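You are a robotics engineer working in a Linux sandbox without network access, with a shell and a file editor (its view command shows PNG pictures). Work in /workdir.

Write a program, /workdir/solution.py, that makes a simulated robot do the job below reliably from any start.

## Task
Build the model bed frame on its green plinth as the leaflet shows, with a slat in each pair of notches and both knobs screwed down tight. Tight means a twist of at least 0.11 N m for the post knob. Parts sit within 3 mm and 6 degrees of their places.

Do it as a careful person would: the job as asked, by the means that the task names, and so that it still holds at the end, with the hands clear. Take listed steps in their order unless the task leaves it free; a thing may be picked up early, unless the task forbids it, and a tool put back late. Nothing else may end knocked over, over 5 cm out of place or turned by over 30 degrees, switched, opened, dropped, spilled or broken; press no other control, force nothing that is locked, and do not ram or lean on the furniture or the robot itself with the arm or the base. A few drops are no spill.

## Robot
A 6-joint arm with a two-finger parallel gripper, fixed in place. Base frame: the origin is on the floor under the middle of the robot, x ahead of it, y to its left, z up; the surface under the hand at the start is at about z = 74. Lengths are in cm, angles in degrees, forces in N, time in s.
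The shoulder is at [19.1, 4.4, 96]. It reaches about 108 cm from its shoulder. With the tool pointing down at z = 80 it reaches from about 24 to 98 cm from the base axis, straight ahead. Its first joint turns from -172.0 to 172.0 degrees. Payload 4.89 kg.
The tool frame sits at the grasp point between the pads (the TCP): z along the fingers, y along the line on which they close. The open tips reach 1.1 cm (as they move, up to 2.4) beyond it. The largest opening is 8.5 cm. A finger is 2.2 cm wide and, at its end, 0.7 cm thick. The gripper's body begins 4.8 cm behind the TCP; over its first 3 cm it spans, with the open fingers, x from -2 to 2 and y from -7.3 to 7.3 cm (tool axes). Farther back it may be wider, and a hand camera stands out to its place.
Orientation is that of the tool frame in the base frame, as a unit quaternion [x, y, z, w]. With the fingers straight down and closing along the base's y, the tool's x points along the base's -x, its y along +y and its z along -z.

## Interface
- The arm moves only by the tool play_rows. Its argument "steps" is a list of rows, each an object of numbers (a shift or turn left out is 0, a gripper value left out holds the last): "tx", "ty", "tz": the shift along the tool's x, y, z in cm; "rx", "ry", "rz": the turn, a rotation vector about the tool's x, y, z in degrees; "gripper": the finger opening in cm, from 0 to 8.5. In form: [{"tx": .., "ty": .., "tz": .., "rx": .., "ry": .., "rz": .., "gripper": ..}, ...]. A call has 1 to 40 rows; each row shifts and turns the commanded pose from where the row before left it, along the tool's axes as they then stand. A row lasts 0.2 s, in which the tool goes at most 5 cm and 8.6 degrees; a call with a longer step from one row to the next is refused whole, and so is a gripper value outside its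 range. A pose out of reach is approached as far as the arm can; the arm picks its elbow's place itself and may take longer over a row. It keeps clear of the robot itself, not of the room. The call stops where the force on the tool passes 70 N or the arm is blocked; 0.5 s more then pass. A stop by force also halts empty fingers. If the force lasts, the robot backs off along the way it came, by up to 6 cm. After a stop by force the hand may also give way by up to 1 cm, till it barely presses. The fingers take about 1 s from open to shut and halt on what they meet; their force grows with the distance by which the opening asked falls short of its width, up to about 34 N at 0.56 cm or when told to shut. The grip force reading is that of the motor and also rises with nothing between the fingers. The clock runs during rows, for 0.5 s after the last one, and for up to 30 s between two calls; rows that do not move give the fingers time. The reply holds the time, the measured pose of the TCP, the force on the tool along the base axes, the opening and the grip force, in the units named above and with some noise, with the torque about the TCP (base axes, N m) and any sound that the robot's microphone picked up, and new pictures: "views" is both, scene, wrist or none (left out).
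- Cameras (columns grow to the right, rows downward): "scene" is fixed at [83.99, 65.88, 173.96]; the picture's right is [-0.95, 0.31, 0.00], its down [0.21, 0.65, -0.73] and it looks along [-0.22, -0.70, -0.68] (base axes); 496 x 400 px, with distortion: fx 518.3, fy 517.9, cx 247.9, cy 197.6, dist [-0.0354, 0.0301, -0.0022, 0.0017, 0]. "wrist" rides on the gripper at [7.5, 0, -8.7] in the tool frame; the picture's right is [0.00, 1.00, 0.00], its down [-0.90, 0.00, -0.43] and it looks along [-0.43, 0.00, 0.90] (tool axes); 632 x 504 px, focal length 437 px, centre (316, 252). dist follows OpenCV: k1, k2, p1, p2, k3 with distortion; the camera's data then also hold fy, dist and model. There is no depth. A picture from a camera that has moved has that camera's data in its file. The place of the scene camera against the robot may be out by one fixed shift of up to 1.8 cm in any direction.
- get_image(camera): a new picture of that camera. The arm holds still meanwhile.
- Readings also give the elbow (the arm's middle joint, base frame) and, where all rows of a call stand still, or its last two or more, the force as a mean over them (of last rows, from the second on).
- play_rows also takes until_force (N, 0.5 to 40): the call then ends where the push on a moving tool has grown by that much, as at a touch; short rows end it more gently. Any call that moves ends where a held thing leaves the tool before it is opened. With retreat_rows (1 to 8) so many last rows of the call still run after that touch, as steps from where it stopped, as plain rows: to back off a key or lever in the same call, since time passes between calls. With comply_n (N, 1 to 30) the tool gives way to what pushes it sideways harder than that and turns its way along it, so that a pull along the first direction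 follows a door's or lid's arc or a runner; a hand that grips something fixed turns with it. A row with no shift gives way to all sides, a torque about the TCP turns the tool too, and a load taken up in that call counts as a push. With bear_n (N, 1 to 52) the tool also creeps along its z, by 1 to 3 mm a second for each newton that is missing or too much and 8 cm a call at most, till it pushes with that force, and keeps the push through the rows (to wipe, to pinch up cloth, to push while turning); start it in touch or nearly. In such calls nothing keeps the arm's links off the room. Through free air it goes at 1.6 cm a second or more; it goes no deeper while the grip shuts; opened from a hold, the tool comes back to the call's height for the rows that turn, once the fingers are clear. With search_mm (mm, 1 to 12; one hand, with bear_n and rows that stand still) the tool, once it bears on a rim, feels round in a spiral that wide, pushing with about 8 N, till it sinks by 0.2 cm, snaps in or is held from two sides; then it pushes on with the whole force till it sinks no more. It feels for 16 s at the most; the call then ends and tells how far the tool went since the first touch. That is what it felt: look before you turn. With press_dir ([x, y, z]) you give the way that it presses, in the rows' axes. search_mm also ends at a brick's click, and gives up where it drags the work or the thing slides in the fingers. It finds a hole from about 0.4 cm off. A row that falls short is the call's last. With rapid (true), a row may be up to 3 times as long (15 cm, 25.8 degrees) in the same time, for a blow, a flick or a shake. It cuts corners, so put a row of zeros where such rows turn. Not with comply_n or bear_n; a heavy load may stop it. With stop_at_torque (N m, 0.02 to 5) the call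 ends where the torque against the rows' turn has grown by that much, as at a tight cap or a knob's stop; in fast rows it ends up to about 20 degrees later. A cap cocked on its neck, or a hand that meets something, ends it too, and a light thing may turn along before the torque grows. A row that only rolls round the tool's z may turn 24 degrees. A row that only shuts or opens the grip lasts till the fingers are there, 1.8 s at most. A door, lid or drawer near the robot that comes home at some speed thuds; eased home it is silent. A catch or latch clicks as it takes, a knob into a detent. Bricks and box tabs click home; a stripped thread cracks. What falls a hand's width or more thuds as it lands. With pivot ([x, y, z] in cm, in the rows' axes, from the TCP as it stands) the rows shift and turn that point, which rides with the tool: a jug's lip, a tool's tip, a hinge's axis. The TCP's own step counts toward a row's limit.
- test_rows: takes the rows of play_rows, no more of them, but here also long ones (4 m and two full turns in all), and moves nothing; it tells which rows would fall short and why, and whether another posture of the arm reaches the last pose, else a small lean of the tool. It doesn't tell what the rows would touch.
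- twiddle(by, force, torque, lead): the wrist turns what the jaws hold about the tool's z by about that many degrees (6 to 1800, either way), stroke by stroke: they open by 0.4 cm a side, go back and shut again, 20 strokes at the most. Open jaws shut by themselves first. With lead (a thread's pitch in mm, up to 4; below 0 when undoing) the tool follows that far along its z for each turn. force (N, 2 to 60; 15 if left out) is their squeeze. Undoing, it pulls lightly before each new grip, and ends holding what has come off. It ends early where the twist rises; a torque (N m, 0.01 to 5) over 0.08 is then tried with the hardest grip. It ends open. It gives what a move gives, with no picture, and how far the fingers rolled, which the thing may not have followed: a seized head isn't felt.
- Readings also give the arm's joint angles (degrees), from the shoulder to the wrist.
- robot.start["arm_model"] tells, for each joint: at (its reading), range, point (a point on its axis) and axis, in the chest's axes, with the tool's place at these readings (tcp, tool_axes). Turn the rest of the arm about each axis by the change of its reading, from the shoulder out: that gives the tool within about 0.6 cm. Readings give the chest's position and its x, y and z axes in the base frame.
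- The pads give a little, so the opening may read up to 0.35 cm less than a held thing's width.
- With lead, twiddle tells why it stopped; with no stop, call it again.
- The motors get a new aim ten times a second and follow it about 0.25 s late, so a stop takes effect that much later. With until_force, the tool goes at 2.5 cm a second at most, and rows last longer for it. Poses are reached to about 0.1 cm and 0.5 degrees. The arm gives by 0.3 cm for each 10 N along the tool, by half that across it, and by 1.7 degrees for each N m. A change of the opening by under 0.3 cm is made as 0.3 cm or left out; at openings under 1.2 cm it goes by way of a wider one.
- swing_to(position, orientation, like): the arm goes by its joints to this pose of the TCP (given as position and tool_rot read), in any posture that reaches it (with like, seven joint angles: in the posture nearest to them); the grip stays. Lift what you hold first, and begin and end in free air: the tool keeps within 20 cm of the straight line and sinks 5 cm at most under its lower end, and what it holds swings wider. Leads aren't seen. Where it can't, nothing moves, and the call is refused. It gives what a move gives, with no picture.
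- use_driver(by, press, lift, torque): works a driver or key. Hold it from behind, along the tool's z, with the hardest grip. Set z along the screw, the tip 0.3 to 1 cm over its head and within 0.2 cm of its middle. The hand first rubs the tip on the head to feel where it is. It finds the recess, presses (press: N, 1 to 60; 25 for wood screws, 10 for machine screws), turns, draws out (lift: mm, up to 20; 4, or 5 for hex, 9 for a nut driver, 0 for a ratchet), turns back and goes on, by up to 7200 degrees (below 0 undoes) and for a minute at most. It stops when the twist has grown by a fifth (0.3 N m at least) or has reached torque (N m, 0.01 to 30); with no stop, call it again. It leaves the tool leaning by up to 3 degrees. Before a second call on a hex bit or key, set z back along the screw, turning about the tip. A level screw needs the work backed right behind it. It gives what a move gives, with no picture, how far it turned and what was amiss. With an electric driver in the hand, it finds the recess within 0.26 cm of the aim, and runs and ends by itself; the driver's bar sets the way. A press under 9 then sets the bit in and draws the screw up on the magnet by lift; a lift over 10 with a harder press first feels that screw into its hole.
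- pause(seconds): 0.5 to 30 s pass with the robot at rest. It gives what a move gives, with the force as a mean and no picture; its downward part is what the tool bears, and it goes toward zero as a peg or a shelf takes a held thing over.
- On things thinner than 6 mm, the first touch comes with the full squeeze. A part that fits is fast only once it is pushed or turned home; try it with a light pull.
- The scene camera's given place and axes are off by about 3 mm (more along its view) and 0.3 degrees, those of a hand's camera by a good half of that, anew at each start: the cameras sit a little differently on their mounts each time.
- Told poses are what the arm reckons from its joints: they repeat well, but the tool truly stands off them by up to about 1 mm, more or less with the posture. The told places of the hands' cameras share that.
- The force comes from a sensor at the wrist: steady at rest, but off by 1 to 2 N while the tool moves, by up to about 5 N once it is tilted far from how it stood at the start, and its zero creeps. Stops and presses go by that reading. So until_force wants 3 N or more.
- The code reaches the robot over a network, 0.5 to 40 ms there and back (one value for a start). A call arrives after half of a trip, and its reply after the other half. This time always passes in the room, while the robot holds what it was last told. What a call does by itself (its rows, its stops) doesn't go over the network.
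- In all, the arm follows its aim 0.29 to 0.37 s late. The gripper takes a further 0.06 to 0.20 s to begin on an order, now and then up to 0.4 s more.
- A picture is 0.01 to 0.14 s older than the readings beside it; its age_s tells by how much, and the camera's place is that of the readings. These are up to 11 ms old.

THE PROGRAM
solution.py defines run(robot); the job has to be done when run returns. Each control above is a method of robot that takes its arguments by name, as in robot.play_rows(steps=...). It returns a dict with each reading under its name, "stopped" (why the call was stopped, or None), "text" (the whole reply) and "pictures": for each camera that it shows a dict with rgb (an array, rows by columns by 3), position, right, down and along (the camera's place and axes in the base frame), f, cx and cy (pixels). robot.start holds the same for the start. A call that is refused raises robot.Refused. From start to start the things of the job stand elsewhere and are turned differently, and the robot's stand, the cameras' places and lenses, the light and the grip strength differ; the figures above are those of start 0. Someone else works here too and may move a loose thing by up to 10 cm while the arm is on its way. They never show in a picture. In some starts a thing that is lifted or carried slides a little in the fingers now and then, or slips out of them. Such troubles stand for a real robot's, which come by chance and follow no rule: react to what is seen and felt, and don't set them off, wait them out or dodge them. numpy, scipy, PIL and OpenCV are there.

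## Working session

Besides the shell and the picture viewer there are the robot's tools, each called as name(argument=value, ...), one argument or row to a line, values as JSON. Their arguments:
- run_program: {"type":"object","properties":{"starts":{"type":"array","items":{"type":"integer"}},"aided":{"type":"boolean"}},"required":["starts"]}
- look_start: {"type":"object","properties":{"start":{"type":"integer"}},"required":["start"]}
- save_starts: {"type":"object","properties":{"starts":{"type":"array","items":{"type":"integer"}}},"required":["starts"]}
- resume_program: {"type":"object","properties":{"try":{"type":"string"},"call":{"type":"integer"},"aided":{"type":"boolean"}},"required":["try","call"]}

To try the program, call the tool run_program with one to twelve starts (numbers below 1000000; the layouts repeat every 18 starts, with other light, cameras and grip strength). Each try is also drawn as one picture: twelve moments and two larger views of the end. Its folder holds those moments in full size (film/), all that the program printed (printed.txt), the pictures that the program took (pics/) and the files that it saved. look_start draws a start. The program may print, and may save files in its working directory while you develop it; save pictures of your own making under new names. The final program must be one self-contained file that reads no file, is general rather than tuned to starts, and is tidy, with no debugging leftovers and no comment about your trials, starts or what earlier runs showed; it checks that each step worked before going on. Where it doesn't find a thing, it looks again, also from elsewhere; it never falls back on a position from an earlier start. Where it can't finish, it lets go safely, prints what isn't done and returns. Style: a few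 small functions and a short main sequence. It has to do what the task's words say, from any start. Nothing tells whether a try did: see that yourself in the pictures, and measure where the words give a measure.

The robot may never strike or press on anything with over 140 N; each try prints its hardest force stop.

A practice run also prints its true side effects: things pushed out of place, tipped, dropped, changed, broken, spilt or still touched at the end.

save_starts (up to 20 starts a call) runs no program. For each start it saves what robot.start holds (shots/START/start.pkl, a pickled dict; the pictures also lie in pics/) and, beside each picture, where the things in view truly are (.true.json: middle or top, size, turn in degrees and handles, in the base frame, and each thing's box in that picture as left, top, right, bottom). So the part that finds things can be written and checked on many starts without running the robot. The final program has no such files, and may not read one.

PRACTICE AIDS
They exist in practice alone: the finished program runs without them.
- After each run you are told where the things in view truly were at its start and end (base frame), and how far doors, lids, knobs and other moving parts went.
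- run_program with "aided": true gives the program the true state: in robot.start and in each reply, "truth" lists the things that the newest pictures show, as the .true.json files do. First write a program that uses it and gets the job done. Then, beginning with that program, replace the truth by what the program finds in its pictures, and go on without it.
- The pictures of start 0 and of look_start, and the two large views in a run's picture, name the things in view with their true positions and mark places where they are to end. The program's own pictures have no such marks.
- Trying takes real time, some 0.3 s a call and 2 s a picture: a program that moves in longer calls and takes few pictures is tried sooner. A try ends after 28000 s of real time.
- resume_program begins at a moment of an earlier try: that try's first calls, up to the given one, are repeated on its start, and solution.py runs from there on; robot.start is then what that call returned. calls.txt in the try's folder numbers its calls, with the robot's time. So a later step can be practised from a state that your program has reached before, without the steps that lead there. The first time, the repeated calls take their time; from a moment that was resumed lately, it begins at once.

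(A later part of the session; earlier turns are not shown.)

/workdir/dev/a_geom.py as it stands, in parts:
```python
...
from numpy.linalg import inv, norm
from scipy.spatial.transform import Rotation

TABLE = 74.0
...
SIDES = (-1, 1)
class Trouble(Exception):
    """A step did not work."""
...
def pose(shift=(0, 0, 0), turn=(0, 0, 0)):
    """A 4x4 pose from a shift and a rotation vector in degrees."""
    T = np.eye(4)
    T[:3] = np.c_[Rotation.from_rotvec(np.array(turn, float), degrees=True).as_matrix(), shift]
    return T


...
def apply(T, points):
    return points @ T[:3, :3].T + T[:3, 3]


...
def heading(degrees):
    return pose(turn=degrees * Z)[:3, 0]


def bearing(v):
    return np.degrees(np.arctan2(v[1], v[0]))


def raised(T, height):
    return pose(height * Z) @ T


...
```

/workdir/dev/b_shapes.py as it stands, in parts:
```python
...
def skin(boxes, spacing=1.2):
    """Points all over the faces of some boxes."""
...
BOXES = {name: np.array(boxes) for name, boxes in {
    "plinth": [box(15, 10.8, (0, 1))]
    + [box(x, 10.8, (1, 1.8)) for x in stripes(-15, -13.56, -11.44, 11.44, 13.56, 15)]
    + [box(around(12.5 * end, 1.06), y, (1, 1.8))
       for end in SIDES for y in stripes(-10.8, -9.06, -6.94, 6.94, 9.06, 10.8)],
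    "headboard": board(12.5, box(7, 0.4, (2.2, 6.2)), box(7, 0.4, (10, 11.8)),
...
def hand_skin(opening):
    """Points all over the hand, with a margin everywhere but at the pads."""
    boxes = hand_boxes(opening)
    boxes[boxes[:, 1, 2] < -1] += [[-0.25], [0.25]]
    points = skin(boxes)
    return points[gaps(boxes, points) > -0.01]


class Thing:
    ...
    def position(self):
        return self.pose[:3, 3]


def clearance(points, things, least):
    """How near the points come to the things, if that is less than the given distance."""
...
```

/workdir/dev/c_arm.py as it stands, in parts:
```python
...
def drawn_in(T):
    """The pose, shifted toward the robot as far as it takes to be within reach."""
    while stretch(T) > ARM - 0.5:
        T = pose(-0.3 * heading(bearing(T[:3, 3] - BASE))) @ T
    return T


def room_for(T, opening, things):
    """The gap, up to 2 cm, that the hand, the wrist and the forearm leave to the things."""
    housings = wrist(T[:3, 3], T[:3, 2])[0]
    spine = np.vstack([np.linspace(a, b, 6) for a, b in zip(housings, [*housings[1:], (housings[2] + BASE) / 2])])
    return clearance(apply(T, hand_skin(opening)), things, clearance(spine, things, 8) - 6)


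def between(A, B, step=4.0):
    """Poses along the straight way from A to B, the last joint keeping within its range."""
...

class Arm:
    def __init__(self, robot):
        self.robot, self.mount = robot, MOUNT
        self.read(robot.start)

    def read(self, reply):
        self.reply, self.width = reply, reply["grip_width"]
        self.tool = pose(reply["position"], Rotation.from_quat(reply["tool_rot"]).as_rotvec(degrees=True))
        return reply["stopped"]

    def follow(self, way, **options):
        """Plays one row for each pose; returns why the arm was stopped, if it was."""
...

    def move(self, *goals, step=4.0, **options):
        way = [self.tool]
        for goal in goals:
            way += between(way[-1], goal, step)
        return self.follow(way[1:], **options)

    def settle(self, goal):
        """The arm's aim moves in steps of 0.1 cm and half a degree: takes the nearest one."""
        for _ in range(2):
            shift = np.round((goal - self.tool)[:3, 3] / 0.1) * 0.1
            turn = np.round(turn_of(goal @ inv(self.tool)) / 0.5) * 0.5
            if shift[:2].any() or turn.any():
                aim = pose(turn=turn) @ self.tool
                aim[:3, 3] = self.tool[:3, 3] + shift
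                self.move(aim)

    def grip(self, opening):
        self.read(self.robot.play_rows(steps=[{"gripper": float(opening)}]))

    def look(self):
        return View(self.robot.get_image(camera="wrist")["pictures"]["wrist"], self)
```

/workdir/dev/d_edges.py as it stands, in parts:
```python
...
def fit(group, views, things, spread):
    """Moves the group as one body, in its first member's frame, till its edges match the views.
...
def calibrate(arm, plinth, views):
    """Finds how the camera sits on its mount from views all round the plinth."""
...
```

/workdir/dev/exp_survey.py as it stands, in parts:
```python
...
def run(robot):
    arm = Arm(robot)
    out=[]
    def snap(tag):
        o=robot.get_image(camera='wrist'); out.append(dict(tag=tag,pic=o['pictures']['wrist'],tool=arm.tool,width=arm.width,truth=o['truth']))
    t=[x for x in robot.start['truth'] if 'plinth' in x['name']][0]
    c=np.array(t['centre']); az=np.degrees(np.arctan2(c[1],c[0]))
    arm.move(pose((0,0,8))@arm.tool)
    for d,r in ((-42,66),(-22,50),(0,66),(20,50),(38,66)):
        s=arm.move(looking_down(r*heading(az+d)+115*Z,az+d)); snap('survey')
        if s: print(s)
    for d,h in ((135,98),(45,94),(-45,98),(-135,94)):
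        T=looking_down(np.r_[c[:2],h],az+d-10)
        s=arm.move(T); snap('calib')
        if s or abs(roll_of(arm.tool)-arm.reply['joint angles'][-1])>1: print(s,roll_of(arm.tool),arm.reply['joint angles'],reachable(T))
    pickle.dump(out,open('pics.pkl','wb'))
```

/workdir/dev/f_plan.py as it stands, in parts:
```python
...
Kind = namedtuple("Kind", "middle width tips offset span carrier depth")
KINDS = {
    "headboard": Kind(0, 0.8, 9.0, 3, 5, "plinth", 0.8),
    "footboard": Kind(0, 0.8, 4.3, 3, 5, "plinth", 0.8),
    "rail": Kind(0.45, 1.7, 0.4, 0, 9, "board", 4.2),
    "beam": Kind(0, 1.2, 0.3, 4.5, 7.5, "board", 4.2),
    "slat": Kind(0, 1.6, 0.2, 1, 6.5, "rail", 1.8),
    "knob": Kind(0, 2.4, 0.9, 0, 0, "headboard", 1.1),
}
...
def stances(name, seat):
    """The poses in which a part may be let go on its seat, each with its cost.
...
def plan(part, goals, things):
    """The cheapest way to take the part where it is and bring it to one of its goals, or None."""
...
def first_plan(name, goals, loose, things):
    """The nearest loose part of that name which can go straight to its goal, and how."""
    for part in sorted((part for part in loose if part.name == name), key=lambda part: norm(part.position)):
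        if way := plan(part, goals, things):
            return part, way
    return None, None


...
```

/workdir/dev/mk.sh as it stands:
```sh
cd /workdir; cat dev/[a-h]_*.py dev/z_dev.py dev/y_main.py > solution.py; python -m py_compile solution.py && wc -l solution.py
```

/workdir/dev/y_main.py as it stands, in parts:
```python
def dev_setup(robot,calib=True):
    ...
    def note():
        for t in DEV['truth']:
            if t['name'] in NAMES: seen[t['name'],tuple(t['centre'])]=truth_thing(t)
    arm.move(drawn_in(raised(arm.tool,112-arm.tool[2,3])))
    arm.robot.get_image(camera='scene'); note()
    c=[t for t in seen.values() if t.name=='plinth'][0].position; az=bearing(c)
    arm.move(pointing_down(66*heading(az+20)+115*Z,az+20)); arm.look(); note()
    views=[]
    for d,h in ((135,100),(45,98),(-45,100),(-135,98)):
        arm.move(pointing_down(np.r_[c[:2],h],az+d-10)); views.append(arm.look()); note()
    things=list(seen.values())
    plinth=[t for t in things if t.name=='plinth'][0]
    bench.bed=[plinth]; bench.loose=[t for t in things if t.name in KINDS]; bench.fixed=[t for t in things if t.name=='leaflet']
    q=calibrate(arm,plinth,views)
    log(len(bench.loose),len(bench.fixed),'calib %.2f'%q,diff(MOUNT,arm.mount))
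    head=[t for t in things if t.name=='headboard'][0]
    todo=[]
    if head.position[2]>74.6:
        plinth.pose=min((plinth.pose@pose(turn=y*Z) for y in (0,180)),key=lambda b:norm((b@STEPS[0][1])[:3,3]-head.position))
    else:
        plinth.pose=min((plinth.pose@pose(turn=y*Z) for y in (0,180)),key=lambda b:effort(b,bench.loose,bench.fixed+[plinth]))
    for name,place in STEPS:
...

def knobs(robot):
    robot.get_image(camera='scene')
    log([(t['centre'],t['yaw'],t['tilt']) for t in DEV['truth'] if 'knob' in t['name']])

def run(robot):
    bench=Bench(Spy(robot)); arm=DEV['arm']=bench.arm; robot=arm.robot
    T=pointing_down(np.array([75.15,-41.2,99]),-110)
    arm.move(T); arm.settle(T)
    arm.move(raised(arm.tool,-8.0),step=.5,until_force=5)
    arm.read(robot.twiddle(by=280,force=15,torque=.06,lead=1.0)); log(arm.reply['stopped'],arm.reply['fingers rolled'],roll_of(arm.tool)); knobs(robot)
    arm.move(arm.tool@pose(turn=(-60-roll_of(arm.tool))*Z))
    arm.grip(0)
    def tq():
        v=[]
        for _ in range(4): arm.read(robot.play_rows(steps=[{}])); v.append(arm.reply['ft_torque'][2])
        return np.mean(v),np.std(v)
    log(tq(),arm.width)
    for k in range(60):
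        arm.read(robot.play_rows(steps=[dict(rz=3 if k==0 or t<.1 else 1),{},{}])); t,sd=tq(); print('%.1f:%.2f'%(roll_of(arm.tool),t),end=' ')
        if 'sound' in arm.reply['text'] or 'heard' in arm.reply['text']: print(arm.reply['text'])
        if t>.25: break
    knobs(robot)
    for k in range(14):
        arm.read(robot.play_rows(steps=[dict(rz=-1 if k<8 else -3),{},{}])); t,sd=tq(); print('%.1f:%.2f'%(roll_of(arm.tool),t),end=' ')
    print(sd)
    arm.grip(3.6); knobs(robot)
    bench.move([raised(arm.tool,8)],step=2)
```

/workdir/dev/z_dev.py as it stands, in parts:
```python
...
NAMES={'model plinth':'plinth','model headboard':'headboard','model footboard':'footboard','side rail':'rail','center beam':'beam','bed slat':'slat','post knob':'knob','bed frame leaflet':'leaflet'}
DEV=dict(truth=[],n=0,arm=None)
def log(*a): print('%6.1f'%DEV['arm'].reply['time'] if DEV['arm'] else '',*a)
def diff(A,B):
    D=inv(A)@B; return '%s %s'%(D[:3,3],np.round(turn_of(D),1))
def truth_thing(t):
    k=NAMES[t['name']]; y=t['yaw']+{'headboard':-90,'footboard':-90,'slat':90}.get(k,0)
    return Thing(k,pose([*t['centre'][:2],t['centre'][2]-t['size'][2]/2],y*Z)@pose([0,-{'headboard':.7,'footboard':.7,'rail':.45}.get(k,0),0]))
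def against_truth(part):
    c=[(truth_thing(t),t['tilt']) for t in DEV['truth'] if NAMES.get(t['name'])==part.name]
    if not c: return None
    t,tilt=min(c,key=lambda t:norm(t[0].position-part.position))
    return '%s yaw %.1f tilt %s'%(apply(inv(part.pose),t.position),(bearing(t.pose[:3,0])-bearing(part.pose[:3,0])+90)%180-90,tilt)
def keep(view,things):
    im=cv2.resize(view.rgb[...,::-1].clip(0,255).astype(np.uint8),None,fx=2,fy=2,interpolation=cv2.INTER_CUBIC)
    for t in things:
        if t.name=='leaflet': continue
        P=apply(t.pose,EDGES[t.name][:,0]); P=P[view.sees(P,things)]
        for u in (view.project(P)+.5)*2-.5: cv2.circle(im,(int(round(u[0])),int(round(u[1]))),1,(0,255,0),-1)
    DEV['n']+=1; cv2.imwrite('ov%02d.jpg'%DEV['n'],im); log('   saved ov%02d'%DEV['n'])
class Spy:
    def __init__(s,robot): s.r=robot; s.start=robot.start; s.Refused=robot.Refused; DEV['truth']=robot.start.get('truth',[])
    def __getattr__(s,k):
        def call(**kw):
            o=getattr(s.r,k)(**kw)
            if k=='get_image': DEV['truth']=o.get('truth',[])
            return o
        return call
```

View /workdir/tmp/a.png

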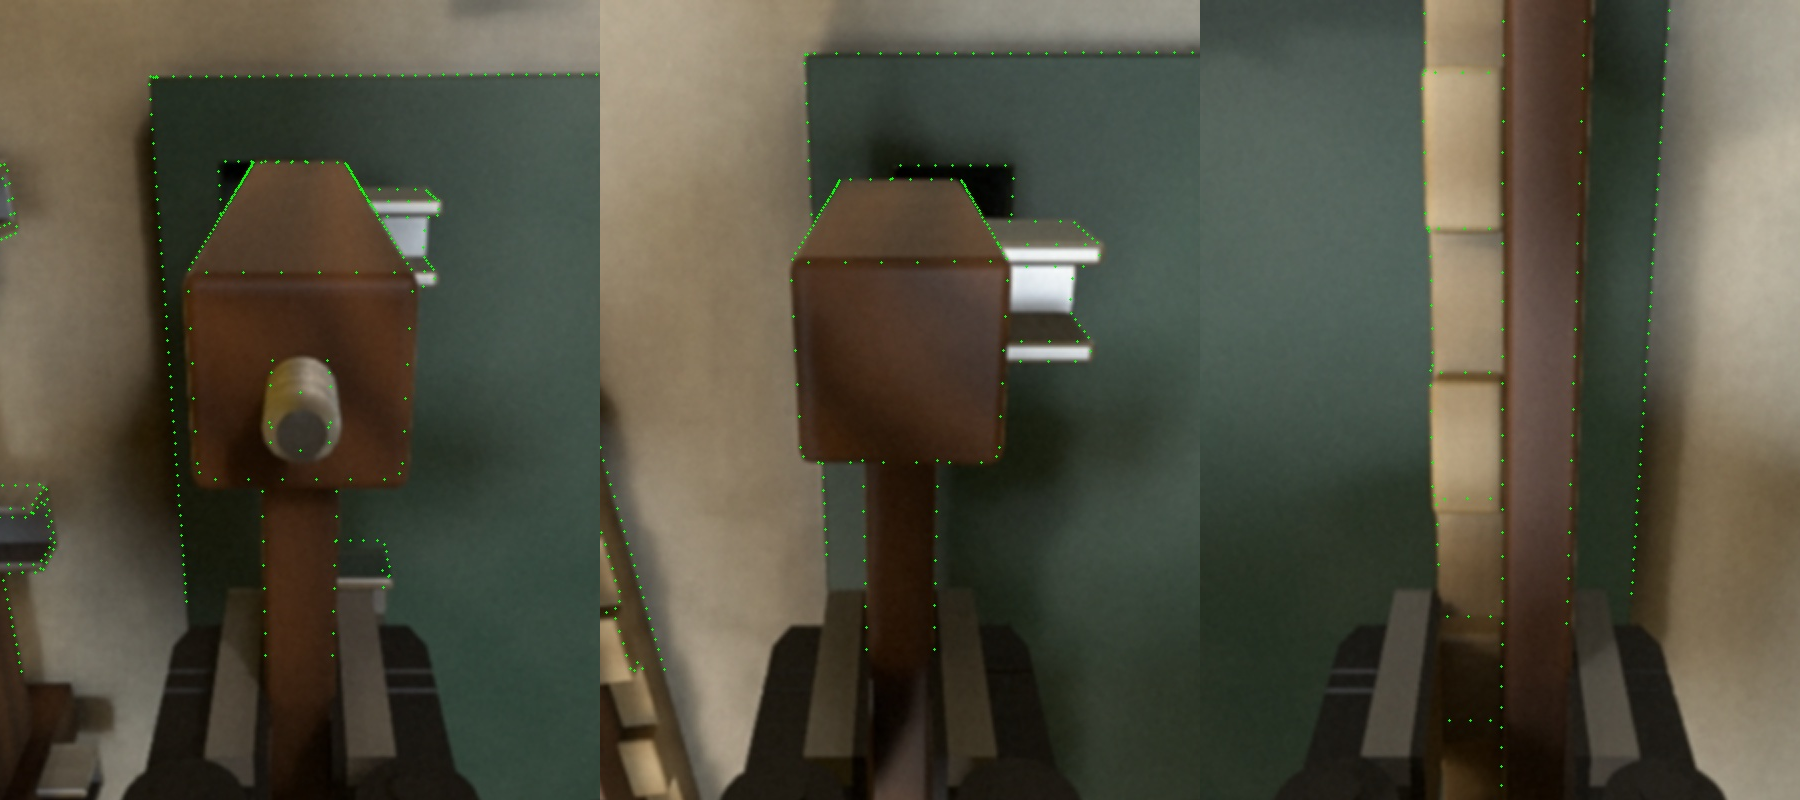

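```bash
cd /workdir; df -h . | tail -1; cat > dev/g_hand.py <<'E'
# ------------------------------------------------------------------ handling

ON_TABLE, IN_HAND = (0.6, 0.6, 0.1, 0, 0, 4), (0.6, 0.15, 0.6, 2, 5, 1)
WHOLE_BED, ON_BED = (0.4, 0.4, 0.15, 0.2, 0.2, 1.5), (0.1, 0.1, 0, 0, 0, 0.5)
TIGHT = 0.17


class Bench:
    """The arm, and what it knows of the things round it. The plinth comes first in the bed."""

    def __init__(self, robot):
        self.arm, self.bed, self.loose, self.fixed = Arm(robot), [], [], []
        self.held, self.grip, self.outline = None, np.eye(4), None

    @property
    def things(self):
        return self.bed + self.loose + self.fixed

    def hold(self, part):
        self.held, self.grip = part, inv(self.arm.tool) @ part.pose

    def carry(self, way, **options):
        """Moves the arm and the part that it holds; returns whether they touched something."""
        stopped, part = self.arm.follow(way, **options), self.held
        if stopped and 'as much as was asked' not in stopped: log('   STOP', self.arm.tool[:3, 3], stopped)  # dev
        if part:
            part.pose = self.arm.tool @ self.grip
            if self.arm.width < KINDS[part.name].width - 0.5 or "left the tool" in (stopped or ""):
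                self.held = None
                raise Trouble(f"the {part.name} slipped out")
        if stopped and not options:
            raise Trouble(f"the arm was stopped: {stopped}")
        return bool(stopped)

    def move(self, *goals, step=2.5, **options):
        return self.carry(through([self.arm.tool, *goals], step), **options)

    def lift_for(self, T):
        """By how much a pose has to be raised for the hand and its load to pass over everything."""
        others, opening = [thing for thing in self.things if thing is not self.held], round(self.arm.width, 1)
        load = apply(self.grip, skin(self.held.boxes)) if self.held else np.zeros((1, 3))
        for lift in range(45):
            above = drawn_in(raised(T, lift))
            if clearance(apply(above, load), others, room_for(above, opening, others)) > (1.2 if self.held else 2):
                return lift
        raise Trouble("there is no clear way")

    def travel(self, goal):
        """Goes to the goal, rising on the way no higher than it takes."""
        level = min(self.arm.tool[2, 3], goal[2, 3])
        start, end = (raised(T, level - T[2, 3]) for T in (self.arm.tool, goal))
        line = [start] + between(start, end, 2.5)
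        lifts, count = np.array([self.lift_for(T) for T in line]), np.arange(len(line))
        lifts = (lifts - 1.5 * (abs(count - count[:, None]) - 2).clip(0)).max(1)
        way = [drawn_in(raised(T, lift)) for T, lift in zip(line, lifts)]
        self.move(way[0], *way, way[-1], goal, step=3)

    def seat(self, name, place):
        """Where a part belongs, as the things that carry its two ends really stand."""
        ends = []
        for end in SIDES:
            point = apply(place, end * X * BOXES[name][:, 1, 0].max())
            carrier = min((thing for thing in self.bed if KINDS[name].carrier in thing.name),
                          key=lambda thing: norm(thing.place[:3, 3] - point))
            ends.append(apply(carrier.pose @ inv(carrier.place), point))
        return pose(np.mean(ends, 0), bearing(ends[1] - ends[0]) * Z)

    def watch_bed(self, view):
        before = self.bed[0].pose  # dev
        q = fit(self.bed, [view], self.things, WHOLE_BED)  # dev
        log('   bed q%.2f' % q, diff(before, self.bed[0].pose), level=2 if q > .6 else 1)  # dev
        if q < 0.4:
            raise Trouble("the bed isn't where it was")


def take(bench, part, way):
    """Looks at the part from close by, grips it and lifts it a little."""
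    arm, width = bench.arm, KINDS[part.name].width
    arm.grip(width + 1.2)
    bench.travel(drawn_in(raised(part.pose @ way.pick, 7)))
    before = part.pose  # dev
    view = arm.look()  # dev
    keep('part', view, bench, part)  # dev
    q = fit([part], [view], bench.things, ON_TABLE)  # dev
    log('   part q%.2f' % q, diff(before, part.pose), 'truth', against_truth(part), level=2 if q > .6 else 1)  # dev
    if q < 0.5:
        raise Trouble(f"the {part.name} isn't where it was")
    pick = part.pose @ way.pick
    if bench.move(raised(pick, 2), pick, step=0.5, until_force=5):
        raise Trouble(f"the fingers met something at the {part.name}")
    slack = (inv(pick) @ arm.tool)[:3, 3] * (1, 0, 1)
    arm.grip(0)
    log('   grip', arm.width, arm.reply['wrist_force'], diff(pick, arm.tool), level=2)  # dev
    if abs(arm.width - width + 0.1) > 0.35:
        raise Trouble(f"the {part.name} isn't in the fingers")
    part.pose = arm.tool @ inv(way.grasp @ pose(slack))
    bench.hold(part)
    bench.move(raised(arm.tool, 1.5), step=1)


def line_up(bench, way, place):
    """Carries the part over its seat and lines it up by sight; returns the pose that it has to reach."""
    arm, part = bench.arm, bench.held
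    depth, stance = KINDS[part.name].depth, inv(bench.seat(part.name, place)) @ way.goal
    bench.travel(pose(0.8 * bench.bed[0].pose[:3, 0] + (depth + 1.3) * Z) @ way.goal @ inv(bench.grip))
    view = arm.look()
    keep('held', view, bench, part)  # dev
    before = part.pose  # dev
    q = fit([part], [view], bench.things, (0.5, 0.15, 0.4, 0, 3, 0) if part.name == "knob" else IN_HAND)  # dev
    log('   held q%.2f' % q, diff(before, part.pose), 'truth', against_truth(part))  # dev
    bench.hold(part)
    bench.watch_bed(view)
    goal = bench.seat(part.name, place) @ stance
    gate = raised(goal, depth + 0.4) @ inv(bench.grip)
    bench.move(gate, step=1)
    arm.settle(gate)
    return goal


def let_down(bench, height):
    """Lowers the part till it bears; on a rim, it feels round for the opening."""
    arm, part = bench.arm, bench.held
    bench.move(raised(arm.tool, height - 0.3 - (arm.tool @ bench.grip)[2, 3]), step=0.2, until_force=7)
    log('   down %.2f' % (part.position[2] - height), level=2)  # dev
    for radius in (0.12, 0.22):
        if part.position[2] > height + 0.25:
            was = part.position[2] - height  # dev
            circle = [pose(radius * heading(a)) @ arm.tool for a in range(0, 361, 45)] + [arm.tool] * 3
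            bench.carry(circle, bear_n=5, press_dir=list(-arm.tool[2, :3]))
            log('   WIGGLE %.2f %.2f' % (was, part.position[2] - height), arm.reply['wrist_force'])  # dev
    if part.position[2] > height + 0.25:
        log('   NOT IN')  # dev


def screw_down(bench):
    """Turns the knob along its thread till the twist reaches the set torque."""
    arm, turned = bench.arm, 0
    bench.held = None
    for _ in range(5):
        stopped = arm.read(arm.robot.twiddle(by=1200, force=15, torque=TIGHT, lead=1))
        turned += arm.reply["fingers rolled"]
        log('   twiddle', turned, stopped, arm.tool[:3, 3])  # dev
        if "torque asked for" in (stopped or "") and arm.reply["fingers rolled"] < 15:
            return
    raise Trouble("the knob doesn't get tight")


def let_go(bench):
    arm = bench.arm
    if bench.held:
        arm.grip(KINDS[bench.held.name].width + 0.5)
    bench.held = None
    bench.move(raised(arm.tool, 2), drawn_in(raised(arm.tool, 9)), step=2)


def confirm(bench, part, place):
    """Checks in a picture that the part sits in its place, and counts it to the bed."""
    part.pose = bench.seat(part.name, place)
    view = bench.arm.look()
    bench.watch_bed(view)
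    seat = part.pose = bench.seat(part.name, place)
    keep('placed', view, bench, part)  # dev
    q = fit([part], [view], bench.things, ON_BED)
    log('   placed q%.2f' % q, diff(seat, part.pose), 'truth', against_truth(part))  # dev
    part.place = place
    bench.loose.remove(part)
    bench.bed.append(part)


def free_spots(bench, part):
    """Poses on the table, well within reach, where the part would have room all round."""
    others, spots = [thing for thing in bench.things if thing is not part], []
    for radius, azimuth, turn in product(range(55, 86, 6), range(-90, 30, 5), (0, 90, 180, 270)):
        spot = pose(radius * heading(azimuth) + TABLE * Z, (azimuth + turn) * Z)
        points = apply(spot, skin(part.boxes, 2))
        if (points[:, :2] @ bench.outline[:, :2].T + bench.outline[:, 2] < 0).all():
            if (gap := clearance(points, others, 7)) > 2.5:
                spots.append((7 - gap + norm(spot[:3, 3] - part.position) / 15, spot))
    return sorted(spots, key=lambda spot: spot[0])[:16]


def bring_near(bench, name):
    """Sets an awkwardly placed part down where it can be gripped anew."""
    for part in (part for part in bench.loose if part.name == name):
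        if way := plan(part, free_spots(bench, part), bench.things):
            log('   bring near', part.position, way.goal[:3, 3], way.cost)  # dev
            take(bench, part, way)
            bench.travel(raised(way.goal, 1.5) @ inv(bench.grip))
            bench.move(raised(way.goal, -0.5) @ inv(bench.grip), step=0.15, until_force=3)
            let_go(bench)
            part.pose = pose([*part.position[:2], TABLE], bearing(part.pose[:3, 0]) * Z)
            return
    raise Trouble(f"no {name} can be gripped")


def put_in(bench, name, place):
    part, way = first_plan(name, stances(name, bench.seat(name, place)), bench.loose, bench.things)
    if not way:
        bring_near(bench, name)
        part, way = first_plan(name, stances(name, bench.seat(name, place)), bench.loose, bench.things)
    log(name, 'cost %.1f' % way.cost)  # dev
    take(bench, part, way)
    goal = line_up(bench, way, place)
    let_down(bench, goal[2, 3] + 0.6 * (name == "knob"))
    if name == "knob":
        screw_down(bench)
    let_go(bench)
    confirm(bench, part, place)


E
python - <<'E'
s=open('dev/c_arm.py').read()
s=s.replace('''class Arm:''','''def through(poses, step):
    return [T for A, B in zip(poses, poses[1:]) for T in between(A, B, step)]


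class Arm:''')
s=s.replace('''    def move(self, *goals, step=4.0, **options):
        way = [self.tool]
        for goal in goals:
            way += between(way[-1], goal, step)
        return self.follow(way[1:], **options)

''','''    def move(self, goal): return self.follow(between(self.tool, goal))  # dev

''').replace("self.move(aim)","self.follow([aim])")
s=s.replace("return clearance(apply(T, hand_skin(opening)), things, clearance(spine, things, 8) - 6)","return clearance(apply(T, hand_skin(opening)), things, clearance(spine, things, 8.5) - 6)").replace("up to 2 cm","up to 2.5 cm")
open('dev/c_arm.py','w').write(s)
s=open('dev/a_geom.py').read()
s=s.replace("from scipy.spatial.transform","from scipy.spatial import ConvexHull\nfrom scipy.spatial.transform")
open('dev/a_geom.py','w').write(s)
s=open('dev/f_plan.py').read()
s=s.replace('Kind(0, 2.4, 0.9','Kind(0, 2.5, 0.9')
open('dev/f_plan.py','w').write(s)
s=open('dev/z_dev.py').read()
s=s.replace("def log(*a): print('%6.1f'%DEV['arm'].reply['time'] if DEV['arm'] else '',*a)",
"""def log(*a,level=1):
    line=' '.join(str(x) for x in ('%6.1f'%DEV['arm'].reply['time'] if DEV['arm'] else '',*a))
    open('log.txt','a').write(('  ' if level==1 else '# ')+line+'\\n')""")
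a=s.index('def keep('); b=s.index('class Spy')
s=s[:a]+'''def keep(tag,view,bench,part):
    DEV['n']+=1
    pickle.dump(dict(tag=tag,pic=DEV['pic'],tool=bench.arm.tool,width=bench.arm.width,mount=bench.arm.mount,truth=DEV['truth'],time=bench.arm.reply['time'],
        part=[t is part for t in bench.things].index(True) if part else None,nbed=len(bench.bed),things=[(t.name,t.pose,t.place) for t in bench.things]),open('k%03d_%s.pkl'%(DEV['n'],tag),'wb'))
'''+s[b:]
s=s.replace("if k=='get_image': DEV['truth']=o.get('truth',[])","if k=='get_image': DEV['truth']=o.get('truth',[]); DEV['pic']=list(o['pictures'].values())[0]")
open('dev/z_dev.py','w').write(s)
s=open('dev/y_main.py').read()
s=s[:s.index('def knobs(robot)')]
s=s.replace("    q=calibrate(","    bench.outline=ConvexHull([t.position[:2] for t in things]).equations\n    q=calibrate(").replace("((135,100),(45,98),(-45,100),(-135,98))","((135,98),(45,94),(-45,98),(-135,94))")
s+='''
def run(robot):
    bench,todo=dev_setup(robot); arm=bench.arm; robot=arm.robot
    for name,place in todo:
        for attempt in range(3):
            try:
                put_in(bench,name,place); break
            except Trouble as e:
                log('TROUBLE',e,arm.tool[:3,3]); print('%.0f'%arm.reply['time'],e,arm.tool[:3,3])
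                robot.pause(seconds=2); bench.held=None; arm.grip(8); arm.move(drawn_in(raised(arm.tool,10)))
                robot.get_image(camera='scene'); tr=list(DEV['truth']); v=arm.look(); keep('trouble',v,bench,None); tr+=DEV['truth']
                new=[t for t in tr if NAMES.get(t['name'])==name and not any(norm(truth_thing(t).position-u.position)<.5 for u in bench.things if u.name==name)]
                print('   now',[(t['centre'],t['yaw'],t['tilt']) for t in new[:1]]); log('now',new[:1])
                if new and (new[0]['tilt']%180>5 or truth_thing(new[0]).position[2]>76.2): print('not upright'); return
                if new:
                    stale=[u for u in bench.loose if u.name==name and not any(NAMES.get(t['name'])==name and norm(truth_thing(t).position-u.position)<.5 for t in tr)]
                    min(stale,key=lambda u:norm(u.position-arm.tool[:3,3])).pose=truth_thing(new[0]).pose
    print('done')
'''
open('dev/y_main.py','w').write(s)
E
sh dev/mk.sh
```

```text
/dev/vda        252G  2.0G   80G   3% /
802 solution.py
```

run_program(
  starts=[2,4,5,9,10,13,16,17],
  aided=true,
)

```text
start 2: the program ran to its end; ended at 848 s after 208 calls; force stops 0; side effects: none; picture: runs/017_start2/film.png
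truly, at the start (base frame, cm): model plinth middle [71.3, -44.3, 74.9], turned 139.0 degrees; model headboard middle [100.2, -27.3, 80.8], turned -134.0 degrees; model footboard middle [49.9, -54.0, 77.6], turned -113.0 degrees; side rail middle [81.0, -31.2, 75.5], turned 130.0 degrees; side rail middle [87.6, -30.2, 75.5], turned 138.0 degrees; center beam middle [62.2, -23.1, 74.8], turned -136.0 degrees; bed slat middle [41.2, -58.5, 74.4], turned -129.0 degrees; bed slat middle [28.2, -73.5, 74.4], turned -138.0 degrees; bed slat middle [30.5, -66.2, 74.4], turned -110.0 degrees; bed slat middle [67.7, -72.8, 74.4], turned 51.0 degrees; bed slat middle [53.5, -75.9, 74.4], turned -108.0 degrees; bed slat middle [37.4, -60.9, 74.4], turned -136.0 degrees; post knob middle [91.5, -15.8, 75.4], turned -1.0 degrees; post knob middle [88.2, -5.4, 75.4], turned -119.0 degrees
truly, at the end (base frame, cm): model plinth middle [71.3, -44.3, 74.9], turned 139.0 degrees; model headboard middle [62.4, -36.6, 81.8], turned -41.0 degrees; model footboard middle [80.2, -52.1, 78.6], turned 139.0 degrees; side rail middle [66.3, -50.0, 79.5], turned -41.0 degrees; side rail middle [76.2, -38.7, 79.5], turned 139.0 degrees; center beam middle [71.3, -44.4, 78.4], turned -41.0 degrees; bed slat middle [67.4, -41.0, 79.6], turned 139.0 degrees; bed slat middle [72.6, -45.5, 79.6], turned -41.0 degrees; bed slat middle [70.0, -43.3, 79.6], turned 139.0 degrees; bed slat middle [77.7, -49.9, 79.6], turned -41.0 degrees; bed slat middle [75.1, -47.7, 79.6], turned -41.0 degrees; bed slat middle [64.9, -38.8, 79.6], turned -41.0 degrees; post knob middle [67.1, -30.1, 89.0], turned -38.0 degrees; post knob middle [56.6, -42.2, 89.0], turned -39.0 degrees
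done

start 4: the program ran to its end; ended at 820 s after 212 calls; force stops 0; side effects: none; picture: runs/017_start4/film.png
truly, at the start (base frame, cm): model plinth middle [62.6, -29.9, 74.9], turned -128.0 degrees; model headboard middle [99.3, -13.3, 80.8], turned -94.0 degrees; model footboard middle [46.7, -51.5, 77.6], turned 100.0 degrees; side rail middle [75.7, -15.6, 75.5], turned 134.0 degrees; side rail middle [83.4, -14.2, 75.5], turned -40.0 degrees; center beam middle [41.4, -28.5, 74.8], turned -133.0 degrees; bed slat middle [29.8, -45.2, 74.4], turned 55.0 degrees; bed slat middle [45.8, -66.5, 74.4], turned -130.0 degrees; bed slat middle [26.9, -49.8, 74.4], turned -131.0 degrees; bed slat middle [37.6, -69.9, 74.4], turned -111.0 degrees; bed slat middle [54.7, -60.0, 74.4], turned -52.0 degrees; bed slat middle [19.2, -56.3, 74.4], turned 70.0 degrees; post knob middle [83.1, -2.5, 75.4], turned 148.0 degrees; post knob middle [75.1, -0.9, 75.4], turned -125.0 degrees
truly, at the end (base frame, cm): model plinth middle [62.6, -29.9, 74.9], turned -128.0 degrees; model headboard middle [55.4, -39.3, 81.8], turned 53.0 degrees; model footboard middle [69.8, -20.6, 78.6], turned -128.0 degrees; side rail middle [68.6, -34.5, 79.5], turned 52.0 degrees; side rail middle [56.7, -25.3, 79.5], turned -128.0 degrees; center beam middle [62.6, -30.0, 78.4], turned 53.0 degrees; bed slat middle [57.4, -36.7, 79.6], turned 52.0 degrees; bed slat middle [65.7, -25.9, 79.6], turned -128.0 degrees; bed slat middle [59.5, -34.0, 79.6], turned -128.0 degrees; bed slat middle [63.7, -28.6, 79.6], turned -128.0 degrees; bed slat middle [67.8, -23.2, 79.6], turned -128.0 degrees; bed slat middle [61.6, -31.3, 79.6], turned -128.0 degrees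; post knob middle [48.6, -35.0, 89.0], turned 115.0 degrees; post knob middle [61.3, -44.7, 89.0], turned 55.0 degrees; bed frame leaflet middle [83.8, -54.5, 87.3], turned -144.0 degrees
done

start 5: the program ran to its end; ended at 798 s after 209 calls; force stops 0; side effects: none; picture: runs/017_start5/film.png
truly, at the start (base frame, cm): model plinth middle [65.0, -45.6, 74.9], turned -125.0 degrees; model headboard middle [98.5, -18.2, 80.8], turned -134.0 degrees; model footboard middle [52.4, -70.2, 77.6], turned -140.0 degrees; side rail middle [80.1, -12.3, 75.5], turned -127.0 degrees; side rail middle [83.9, -34.4, 75.5], turned 128.0 degrees; center beam middle [53.3, -35.3, 74.8], turned -135.0 degrees; bed slat middle [38.0, -58.3, 74.4], turned -130.0 degrees; bed slat middle [30.4, -64.0, 74.4], turned -118.0 degrees; bed slat middle [22.2, -74.8, 74.4], turned 48.0 degrees; bed slat middle [69.3, -68.0, 74.4], turned -30.0 degrees; bed slat middle [36.0, -78.8, 74.4], turned -139.0 degrees; bed slat middle [64.5, -86.8, 74.4], turned 168.0 degrees; post knob middle [83.5, -18.9, 75.4], turned -53.0 degrees; post knob middle [63.3, -21.9, 75.4], turned -56.0 degrees
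truly, at the end (base frame, cm): model plinth middle [65.0, -45.6, 74.9], turned -125.0 degrees; model headboard middle [71.8, -35.9, 81.8], turned -125.0 degrees; model footboard middle [58.2, -55.2, 78.6], turned 55.0 degrees; side rail middle [58.8, -41.3, 79.5], turned -125.0 degrees; side rail middle [71.1, -49.9, 79.5], turned 55.0 degrees; center beam middle [64.9, -45.6, 78.4], turned -125.0 degrees; bed slat middle [69.8, -38.7, 79.6], turned -125.0 degrees; bed slat middle [67.9, -41.4, 79.6], turned -125.0 degrees; bed slat middle [65.9, -44.2, 79.6], turned 55.0 degrees; bed slat middle [62.0, -49.7, 79.6], turned 55.0 degrees; bed slat middle [64.0, -47.0, 79.6], turned -125.0 degrees; bed slat middle [60.1, -52.5, 79.6], turned -125.0 degrees; post knob middle [78.7, -39.9, 89.0], turned -116.0 degrees; post knob middle [65.6, -30.8, 89.0], turned -123.0 degrees; bed frame leaflet middle [92.6, -69.7, 87.3], turned -137.0 degrees
done

start 9: the program ran to its end; ended at 807 s after 221 calls; force stops 0; side effects: none; picture: runs/017_start9/film.png
truly, at the start (base frame, cm): model plinth middle [66.7, -30.6, 74.9], turned 42.0 degrees; model headboard middle [92.6, -7.5, 80.8], turned -132.0 degrees; model footboard middle [54.0, -49.5, 77.6], turned 48.0 degrees; side rail middle [101.5, 2.6, 75.5], turned 94.0 degrees; side rail middle [85.8, -16.5, 75.5], turned -47.0 degrees; center beam middle [61.4, -11.4, 74.8], turned -142.0 degrees; bed slat middle [39.3, -39.3, 74.4], turned -167.0 degrees; bed slat middle [34.0, -59.8, 74.4], turned 49.0 degrees; bed slat middle [36.1, -52.9, 74.4], turned -120.0 degrees; bed slat middle [72.8, -46.4, 74.4], turned -56.0 degrees; bed slat middle [46.5, -76.3, 74.4], turned -140.0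 degrees; bed slat middle [56.6, -61.1, 74.4], turned -137.0 degrees; post knob middle [73.8, -2.5, 75.4], turned -114.0 degrees; post knob middle [79.1, -0.4, 75.4], turned 52.0 degrees
truly, at the end (base frame, cm): model plinth middle [66.7, -30.6, 74.9], turned 42.0 degrees; model headboard middle [75.5, -22.7, 81.8], turned -138.0 degrees; model footboard middle [58.0, -38.4, 78.6], turned 42.0 degrees; side rail middle [71.8, -36.2, 79.5], turned 42.0 degrees; side rail middle [61.7, -25.0, 79.5], turned -138.0 degrees; center beam middle [66.7, -30.6, 78.4], turned -138.0 degrees; bed slat middle [73.0, -24.9, 79.6], turned -138.0 degrees; bed slat middle [68.0, -29.4, 79.6], turned 42.0 degrees; bed slat middle [70.5, -27.2, 79.6], turned -138.0 degrees; bed slat middle [62.9, -34.0, 79.6], turned 42.0 degrees; bed slat middle [60.4, -36.2, 79.6], turned -138.0 degrees; bed slat middle [65.4, -31.7, 79.6], turned -138.0 degrees; post knob middle [70.7, -16.3, 89.0], turned -138.0 degrees; post knob middle [81.4, -28.2, 89.0], turned -135.0 degrees; bed frame leaflet middle [94.1, -56.1, 87.3], turned -134.0 degrees
273 the slat slipped out [ 54.   -40.76  87.07]
   now [([50.7, -45.0, 74.4], 37.0, 0)]
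done

start 10: the program ran to its end; ended at 860 s after 238 calls; force stops 0; side effects: none; picture: runs/017_start10/film.png
truly, at the start (base frame, cm): model plinth middle [71.0, -24.2, 74.9], turned -36.0 degrees; model headboard middle [95.2, 10.5, 80.8], turned -53.0 degrees; model footboard middle [61.9, -43.5, 77.6], turned 59.0 degrees; side rail middle [78.3, -3.9, 75.5], turned 135.0 degrees; side rail middle [100.3, -10.1, 75.5], turned 121.0 degrees; center beam middle [50.4, -12.4, 74.8], turned -139.0 degrees; bed slat middle [49.3, -29.6, 74.4], turned -146.0 degrees; bed slat middle [52.2, -57.7, 74.4], turned -124.0 degrees; bed slat middle [40.3, -31.9, 74.4], turned -107.0 degrees; bed slat middle [55.5, -46.9, 74.4], turned -138.0 degrees; bed slat middle [62.4, -59.5, 74.4], turned -135.0 degrees; bed slat middle [35.7, -45.4, 74.4], turned 74.0 degrees; post knob middle [81.5, 5.7, 75.4], turned -171.0 degrees; post knob middle [105.8, -2.4, 75.4], turned 35.0 degrees
truly, at the end (base frame, cm): model plinth middle [71.0, -24.1, 74.9], turned -36.0 degrees; model headboard middle [80.6, -31.1, 81.8], turned 144.0 degrees; model footboard middle [61.5, -17.3, 78.6], turned -36.0 degrees; side rail middle [75.5, -18.1, 79.5], turned 144.0 degrees; side rail middle [66.6, -30.2, 79.5], turned -36.0 degrees; center beam middle [71.1, -24.2, 78.4], turned -36.0 degrees; bed slat middle [75.2, -27.2, 79.6], turned 144.0 degrees; bed slat middle [66.9, -21.2, 79.6], turned 144.0 degrees; bed slat middle [77.9, -29.1, 79.6], turned -36.0 degrees; bed slat middle [69.7, -23.2, 79.6], turned 144.0 degrees; bed slat middle [64.2, -19.2, 79.6], turned 144.0 degrees; bed slat middle [72.4, -25.1, 79.6], turned 144.0 degrees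; post knob middle [85.8, -25.0, 89.0], turned 177.0 degrees; post knob middle [76.5, -38.0, 89.0], turned -123.0 degrees; bed frame leaflet middle [89.4, -45.8, 87.3], turned -134.0 degrees
114 the rail slipped out [77.13 -8.53 88.32]
   now [([77.8, -5.8, 75.5], 136.0, 0)]
393 the slat slipped out [ 62.51 -45.47  79.27]
   now [([62.8, -50.1, 74.4], -155.0, 0)]
done

start 13: the program ran to its end; ended at 875 s after 238 calls; force stops 0; side effects: none; picture: runs/017_start13/film.png
truly, at the start (base frame, cm): model plinth middle [69.0, -29.3, 74.9], turned -135.0 degrees; model headboard middle [97.6, -11.9, 80.8], turned 41.0 degrees; model footboard middle [53.4, -45.3, 77.6], turned 47.0 degrees; side rail middle [79.8, -14.8, 75.5], turned 134.0 degrees; side rail middle [80.5, -7.5, 75.5], turned 130.0 degrees; center beam middle [47.2, -27.3, 74.8], turned -143.0 degrees; bed slat middle [38.4, -42.7, 74.4], turned -145.0 degrees; bed slat middle [21.5, -50.3, 74.4], turned -76.0 degrees; bed slat middle [34.1, -55.6, 74.4], turned -41.0 degrees; bed slat middle [72.6, -49.2, 74.4], turned 150.0 degrees; bed slat middle [44.3, -52.2, 74.4], turned -49.0 degrees; bed slat middle [47.8, -62.8, 74.4], turned -43.0 degrees; post knob middle [105.8, -22.6, 75.4], turned -168.0 degrees; post knob middle [84.8, 13.6, 75.4], turned -81.0 degrees
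truly, at the end (base frame, cm): model plinth middle [69.0, -29.3, 74.9], turned -135.0 degrees; model headboard middle [60.6, -37.7, 81.8], turned 45.0 degrees; model footboard middle [77.3, -21.0, 78.6], turned -135.0 degrees; side rail middle [63.6, -24.0, 79.5], turned -135.0 degrees; side rail middle [74.3, -34.6, 79.5], turned 45.0 degrees; center beam middle [69.0, -29.3, 78.4], turned 45.0 degrees; bed slat middle [65.4, -32.9, 79.6], turned -135.0 degrees; bed slat middle [63.0, -35.3, 79.6], turned -135.0 degrees; bed slat middle [67.8, -30.5, 79.6], turned -135.0 degrees; bed slat middle [75.0, -23.3, 79.6], turned 45.0 degrees; bed slat middle [70.2, -28.1, 79.6], turned -135.0 degrees; bed slat middle [72.6, -25.7, 79.6], turned -135.0 degrees; post knob middle [54.5, -32.5, 89.0], turned 38.0 degrees; post knob middle [65.8, -43.8, 89.0], turned 38.0 degrees
86 the footboard slipped out [ 50.75 -43.95  94.12]
   now [([53.1, -44.9, 77.6], 46.0, 0)]
done

start 16: the program ran to its end; ended at 823 s after 216 calls; force stops 0; side effects: none; picture: runs/017_start16/film.png
truly, at the start (base frame, cm): model plinth middle [72.5, -32.9, 74.9], turned -135.0 degrees; model headboard middle [109.4, -19.9, 80.8], turned 57.0 degrees; model footboard middle [68.7, -66.0, 77.6], turned 37.0 degrees; side rail middle [91.8, -21.6, 75.5], turned 132.0 degrees; side rail middle [97.2, -18.4, 75.5], turned 135.0 degrees; center beam middle [56.4, -24.1, 74.8], turned 35.0 degrees; bed slat middle [57.2, -51.2, 74.4], turned -110.0 degrees; bed slat middle [40.5, -47.5, 74.4], turned -121.0 degrees; bed slat middle [29.0, -56.0, 74.4], turned -118.0 degrees; bed slat middle [73.6, -53.7, 74.4], turned 139.0 degrees; bed slat middle [42.8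, -70.8, 74.4], turned -53.0 degrees; bed slat middle [56.7, -65.8, 74.4], turned -149.0 degrees; post knob middle [76.0, -3.2, 75.4], turned 71.0 degrees; post knob middle [83.4, 2.3, 75.4], turned 164.0 degrees
truly, at the end (base frame, cm): model plinth middle [72.4, -32.8, 74.9], turned -135.0 degrees; model headboard middle [64.1, -41.1, 81.8], turned 45.0 degrees; model footboard middle [80.8, -24.5, 78.6], turned -135.0 degrees; side rail middle [77.8, -38.1, 79.5], turned 45.0 degrees; side rail middle [67.2, -27.5, 79.5], turned -135.0 degrees; center beam middle [72.5, -32.8, 78.4], turned 45.0 degrees; bed slat middle [71.3, -34.0, 79.6], turned -135.0 degrees; bed slat middle [66.5, -38.8, 79.6], turned -135.0 degrees; bed slat middle [68.9, -36.4, 79.6], turned -135.0 degrees; bed slat middle [78.5, -26.8, 79.6], turned 45.0 degrees; bed slat middle [73.7, -31.6, 79.6], turned -135.0 degrees; bed slat middle [76.1, -29.2, 79.6], turned -135.0 degrees; post knob middle [69.3, -47.3, 89.0], turned 47.0 degrees; post knob middle [58.0, -36.0, 89.0], turned 169.0 degrees
done

start 17: the program ran to its end; ended at 779 s after 217 calls; force stops 0; side effects: none; picture: runs/017_start17/film.png
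truly, at the start (base frame, cm): model plinth middle [69.7, -40.1, 74.9], turned -134.0 degrees; model headboard middle [96.3, -33.9, 80.8], turned 45.0 degrees; model footboard middle [55.9, -55.5, 77.6], turned 44.0 degrees; side rail middle [104.1, -16.5, 75.5], turned -11.0 degrees; side rail middle [82.8, -48.3, 75.5], turned 45.0 degrees; center beam middle [49.2, -39.6, 74.8], turned -134.0 degrees; bed slat middle [35.2, -64.0, 74.4], turned -155.0 degrees; bed slat middle [41.8, -57.1, 74.4], turned -117.0 degrees; bed slat middle [53.4, -30.7, 74.4], turned 134.0 degrees; bed slat middle [60.6, -68.2, 74.4], turned -131.0 degrees; bed slat middle [55.5, -71.4, 74.4], turned -153.0 degrees; bed slat middle [43.9, -82.5, 74.4], turned 110.0 degrees; post knob middle [88.7, -23.2, 75.4], turned -152.0 degrees; post knob middle [82.2, -16.0, 75.4], turned -136.0 degrees
truly, at the end (base frame, cm): model plinth middle [69.7, -40.1, 74.9], turned -134.0 degrees; model headboard middle [61.5, -48.6, 81.8], turned 46.0 degrees; model footboard middle [78.0, -31.7, 78.6], turned -134.0 degrees; side rail middle [64.4, -34.9, 79.5], turned -135.0 degrees; side rail middle [75.1, -45.4, 79.5], turned 45.0 degrees; center beam middle [69.7, -40.1, 78.4], turned 45.0 degrees; bed slat middle [68.5, -41.3, 79.6], turned -134.0 degrees; bed slat middle [66.1, -43.8, 79.6], turned -134.0 degrees; bed slat middle [63.8, -46.2, 79.6], turned -134.0 degrees; bed slat middle [73.3, -36.5, 79.6], turned -134.0 degrees; bed slat middle [70.9, -38.9, 79.6], turned -134.0 degrees; bed slat middle [43.9, -82.5, 74.4], turned 110.0 degrees; post knob middle [55.2, -43.5, 89.0], turned 49.0 degrees; post knob middle [66.7, -54.6, 89.0], turned 46.0 degrees
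350 the arm was stopped: stopped in row 40: the arm was blocked (forearm on something outside); the commanded pose is now the measured one [ 43.64 -82.44  83.6 ]
   now []
359 the arm was stopped: stopped in row 8: the arm was blocked; the commanded pose is now the measured one [ 43.07 -81.99  83.66]
   now []
368 the arm was stopped: stopped in row 7: the arm was blocked; the commanded pose is now the measured one [ 42.88 -81.88  83.56]
   now []
done
```

```bash
cd /workdir; ls runs/017_start17/film; grep -n "STOP\|TROUBLE" runs/017_start17/log.txt | cut -c1-150; ls runs/017_start17/pics | grep scene | grep png; python - <<'E'
import cv2,numpy as np,glob
f=sorted(glob.glob('runs/017_start17/pics/*scene.png'))
ims=[cv2.resize(cv2.imread(x),None,fx=2,fy=2,interpolation=cv2.INTER_CUBIC) for x in (f[0],f[-1])]
cv2.imwrite('tmp/a.png',np.hstack(ims))
E
```

```text
00_0s.png
01_37s.png
02_61s.png
03_88s.png
04_112s.png
05_155s.png
06_215s.png
07_274s.png
08_341s.png
09_394s.png
10_577s.png
11_779s.png
83:   349.9    STOP [ 43.64 -82.44  83.6 ] stopped in row 40: the arm was blocked (forearm on something outside); the commanded pose is now the measur
84:   349.9 TROUBLE the arm was stopped: stopped in row 40: the arm was blocked (forearm on something outside); the commanded pose is now the measured
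87:   358.9    STOP [ 43.07 -81.99  83.66] stopped in row 8: the arm was blocked; the commanded pose is now the measured one
88:   358.9 TROUBLE the arm was stopped: stopped in row 8: the arm was blocked; the commanded pose is now the measured one [ 43.07 -81.99  83.66]
91:   367.7    STOP [ 42.88 -81.88  83.56] stopped in row 7: the arm was blocked; the commanded pose is now the measured one
92:   367.7 TROUBLE the arm was stopped: stopped in row 7: the arm was blocked; the commanded pose is now the measured one [ 42.88 -81.88  83.56]
000_scene.png
002_scene.png
195_scene.png
202_scene.png
209_scene.png
```

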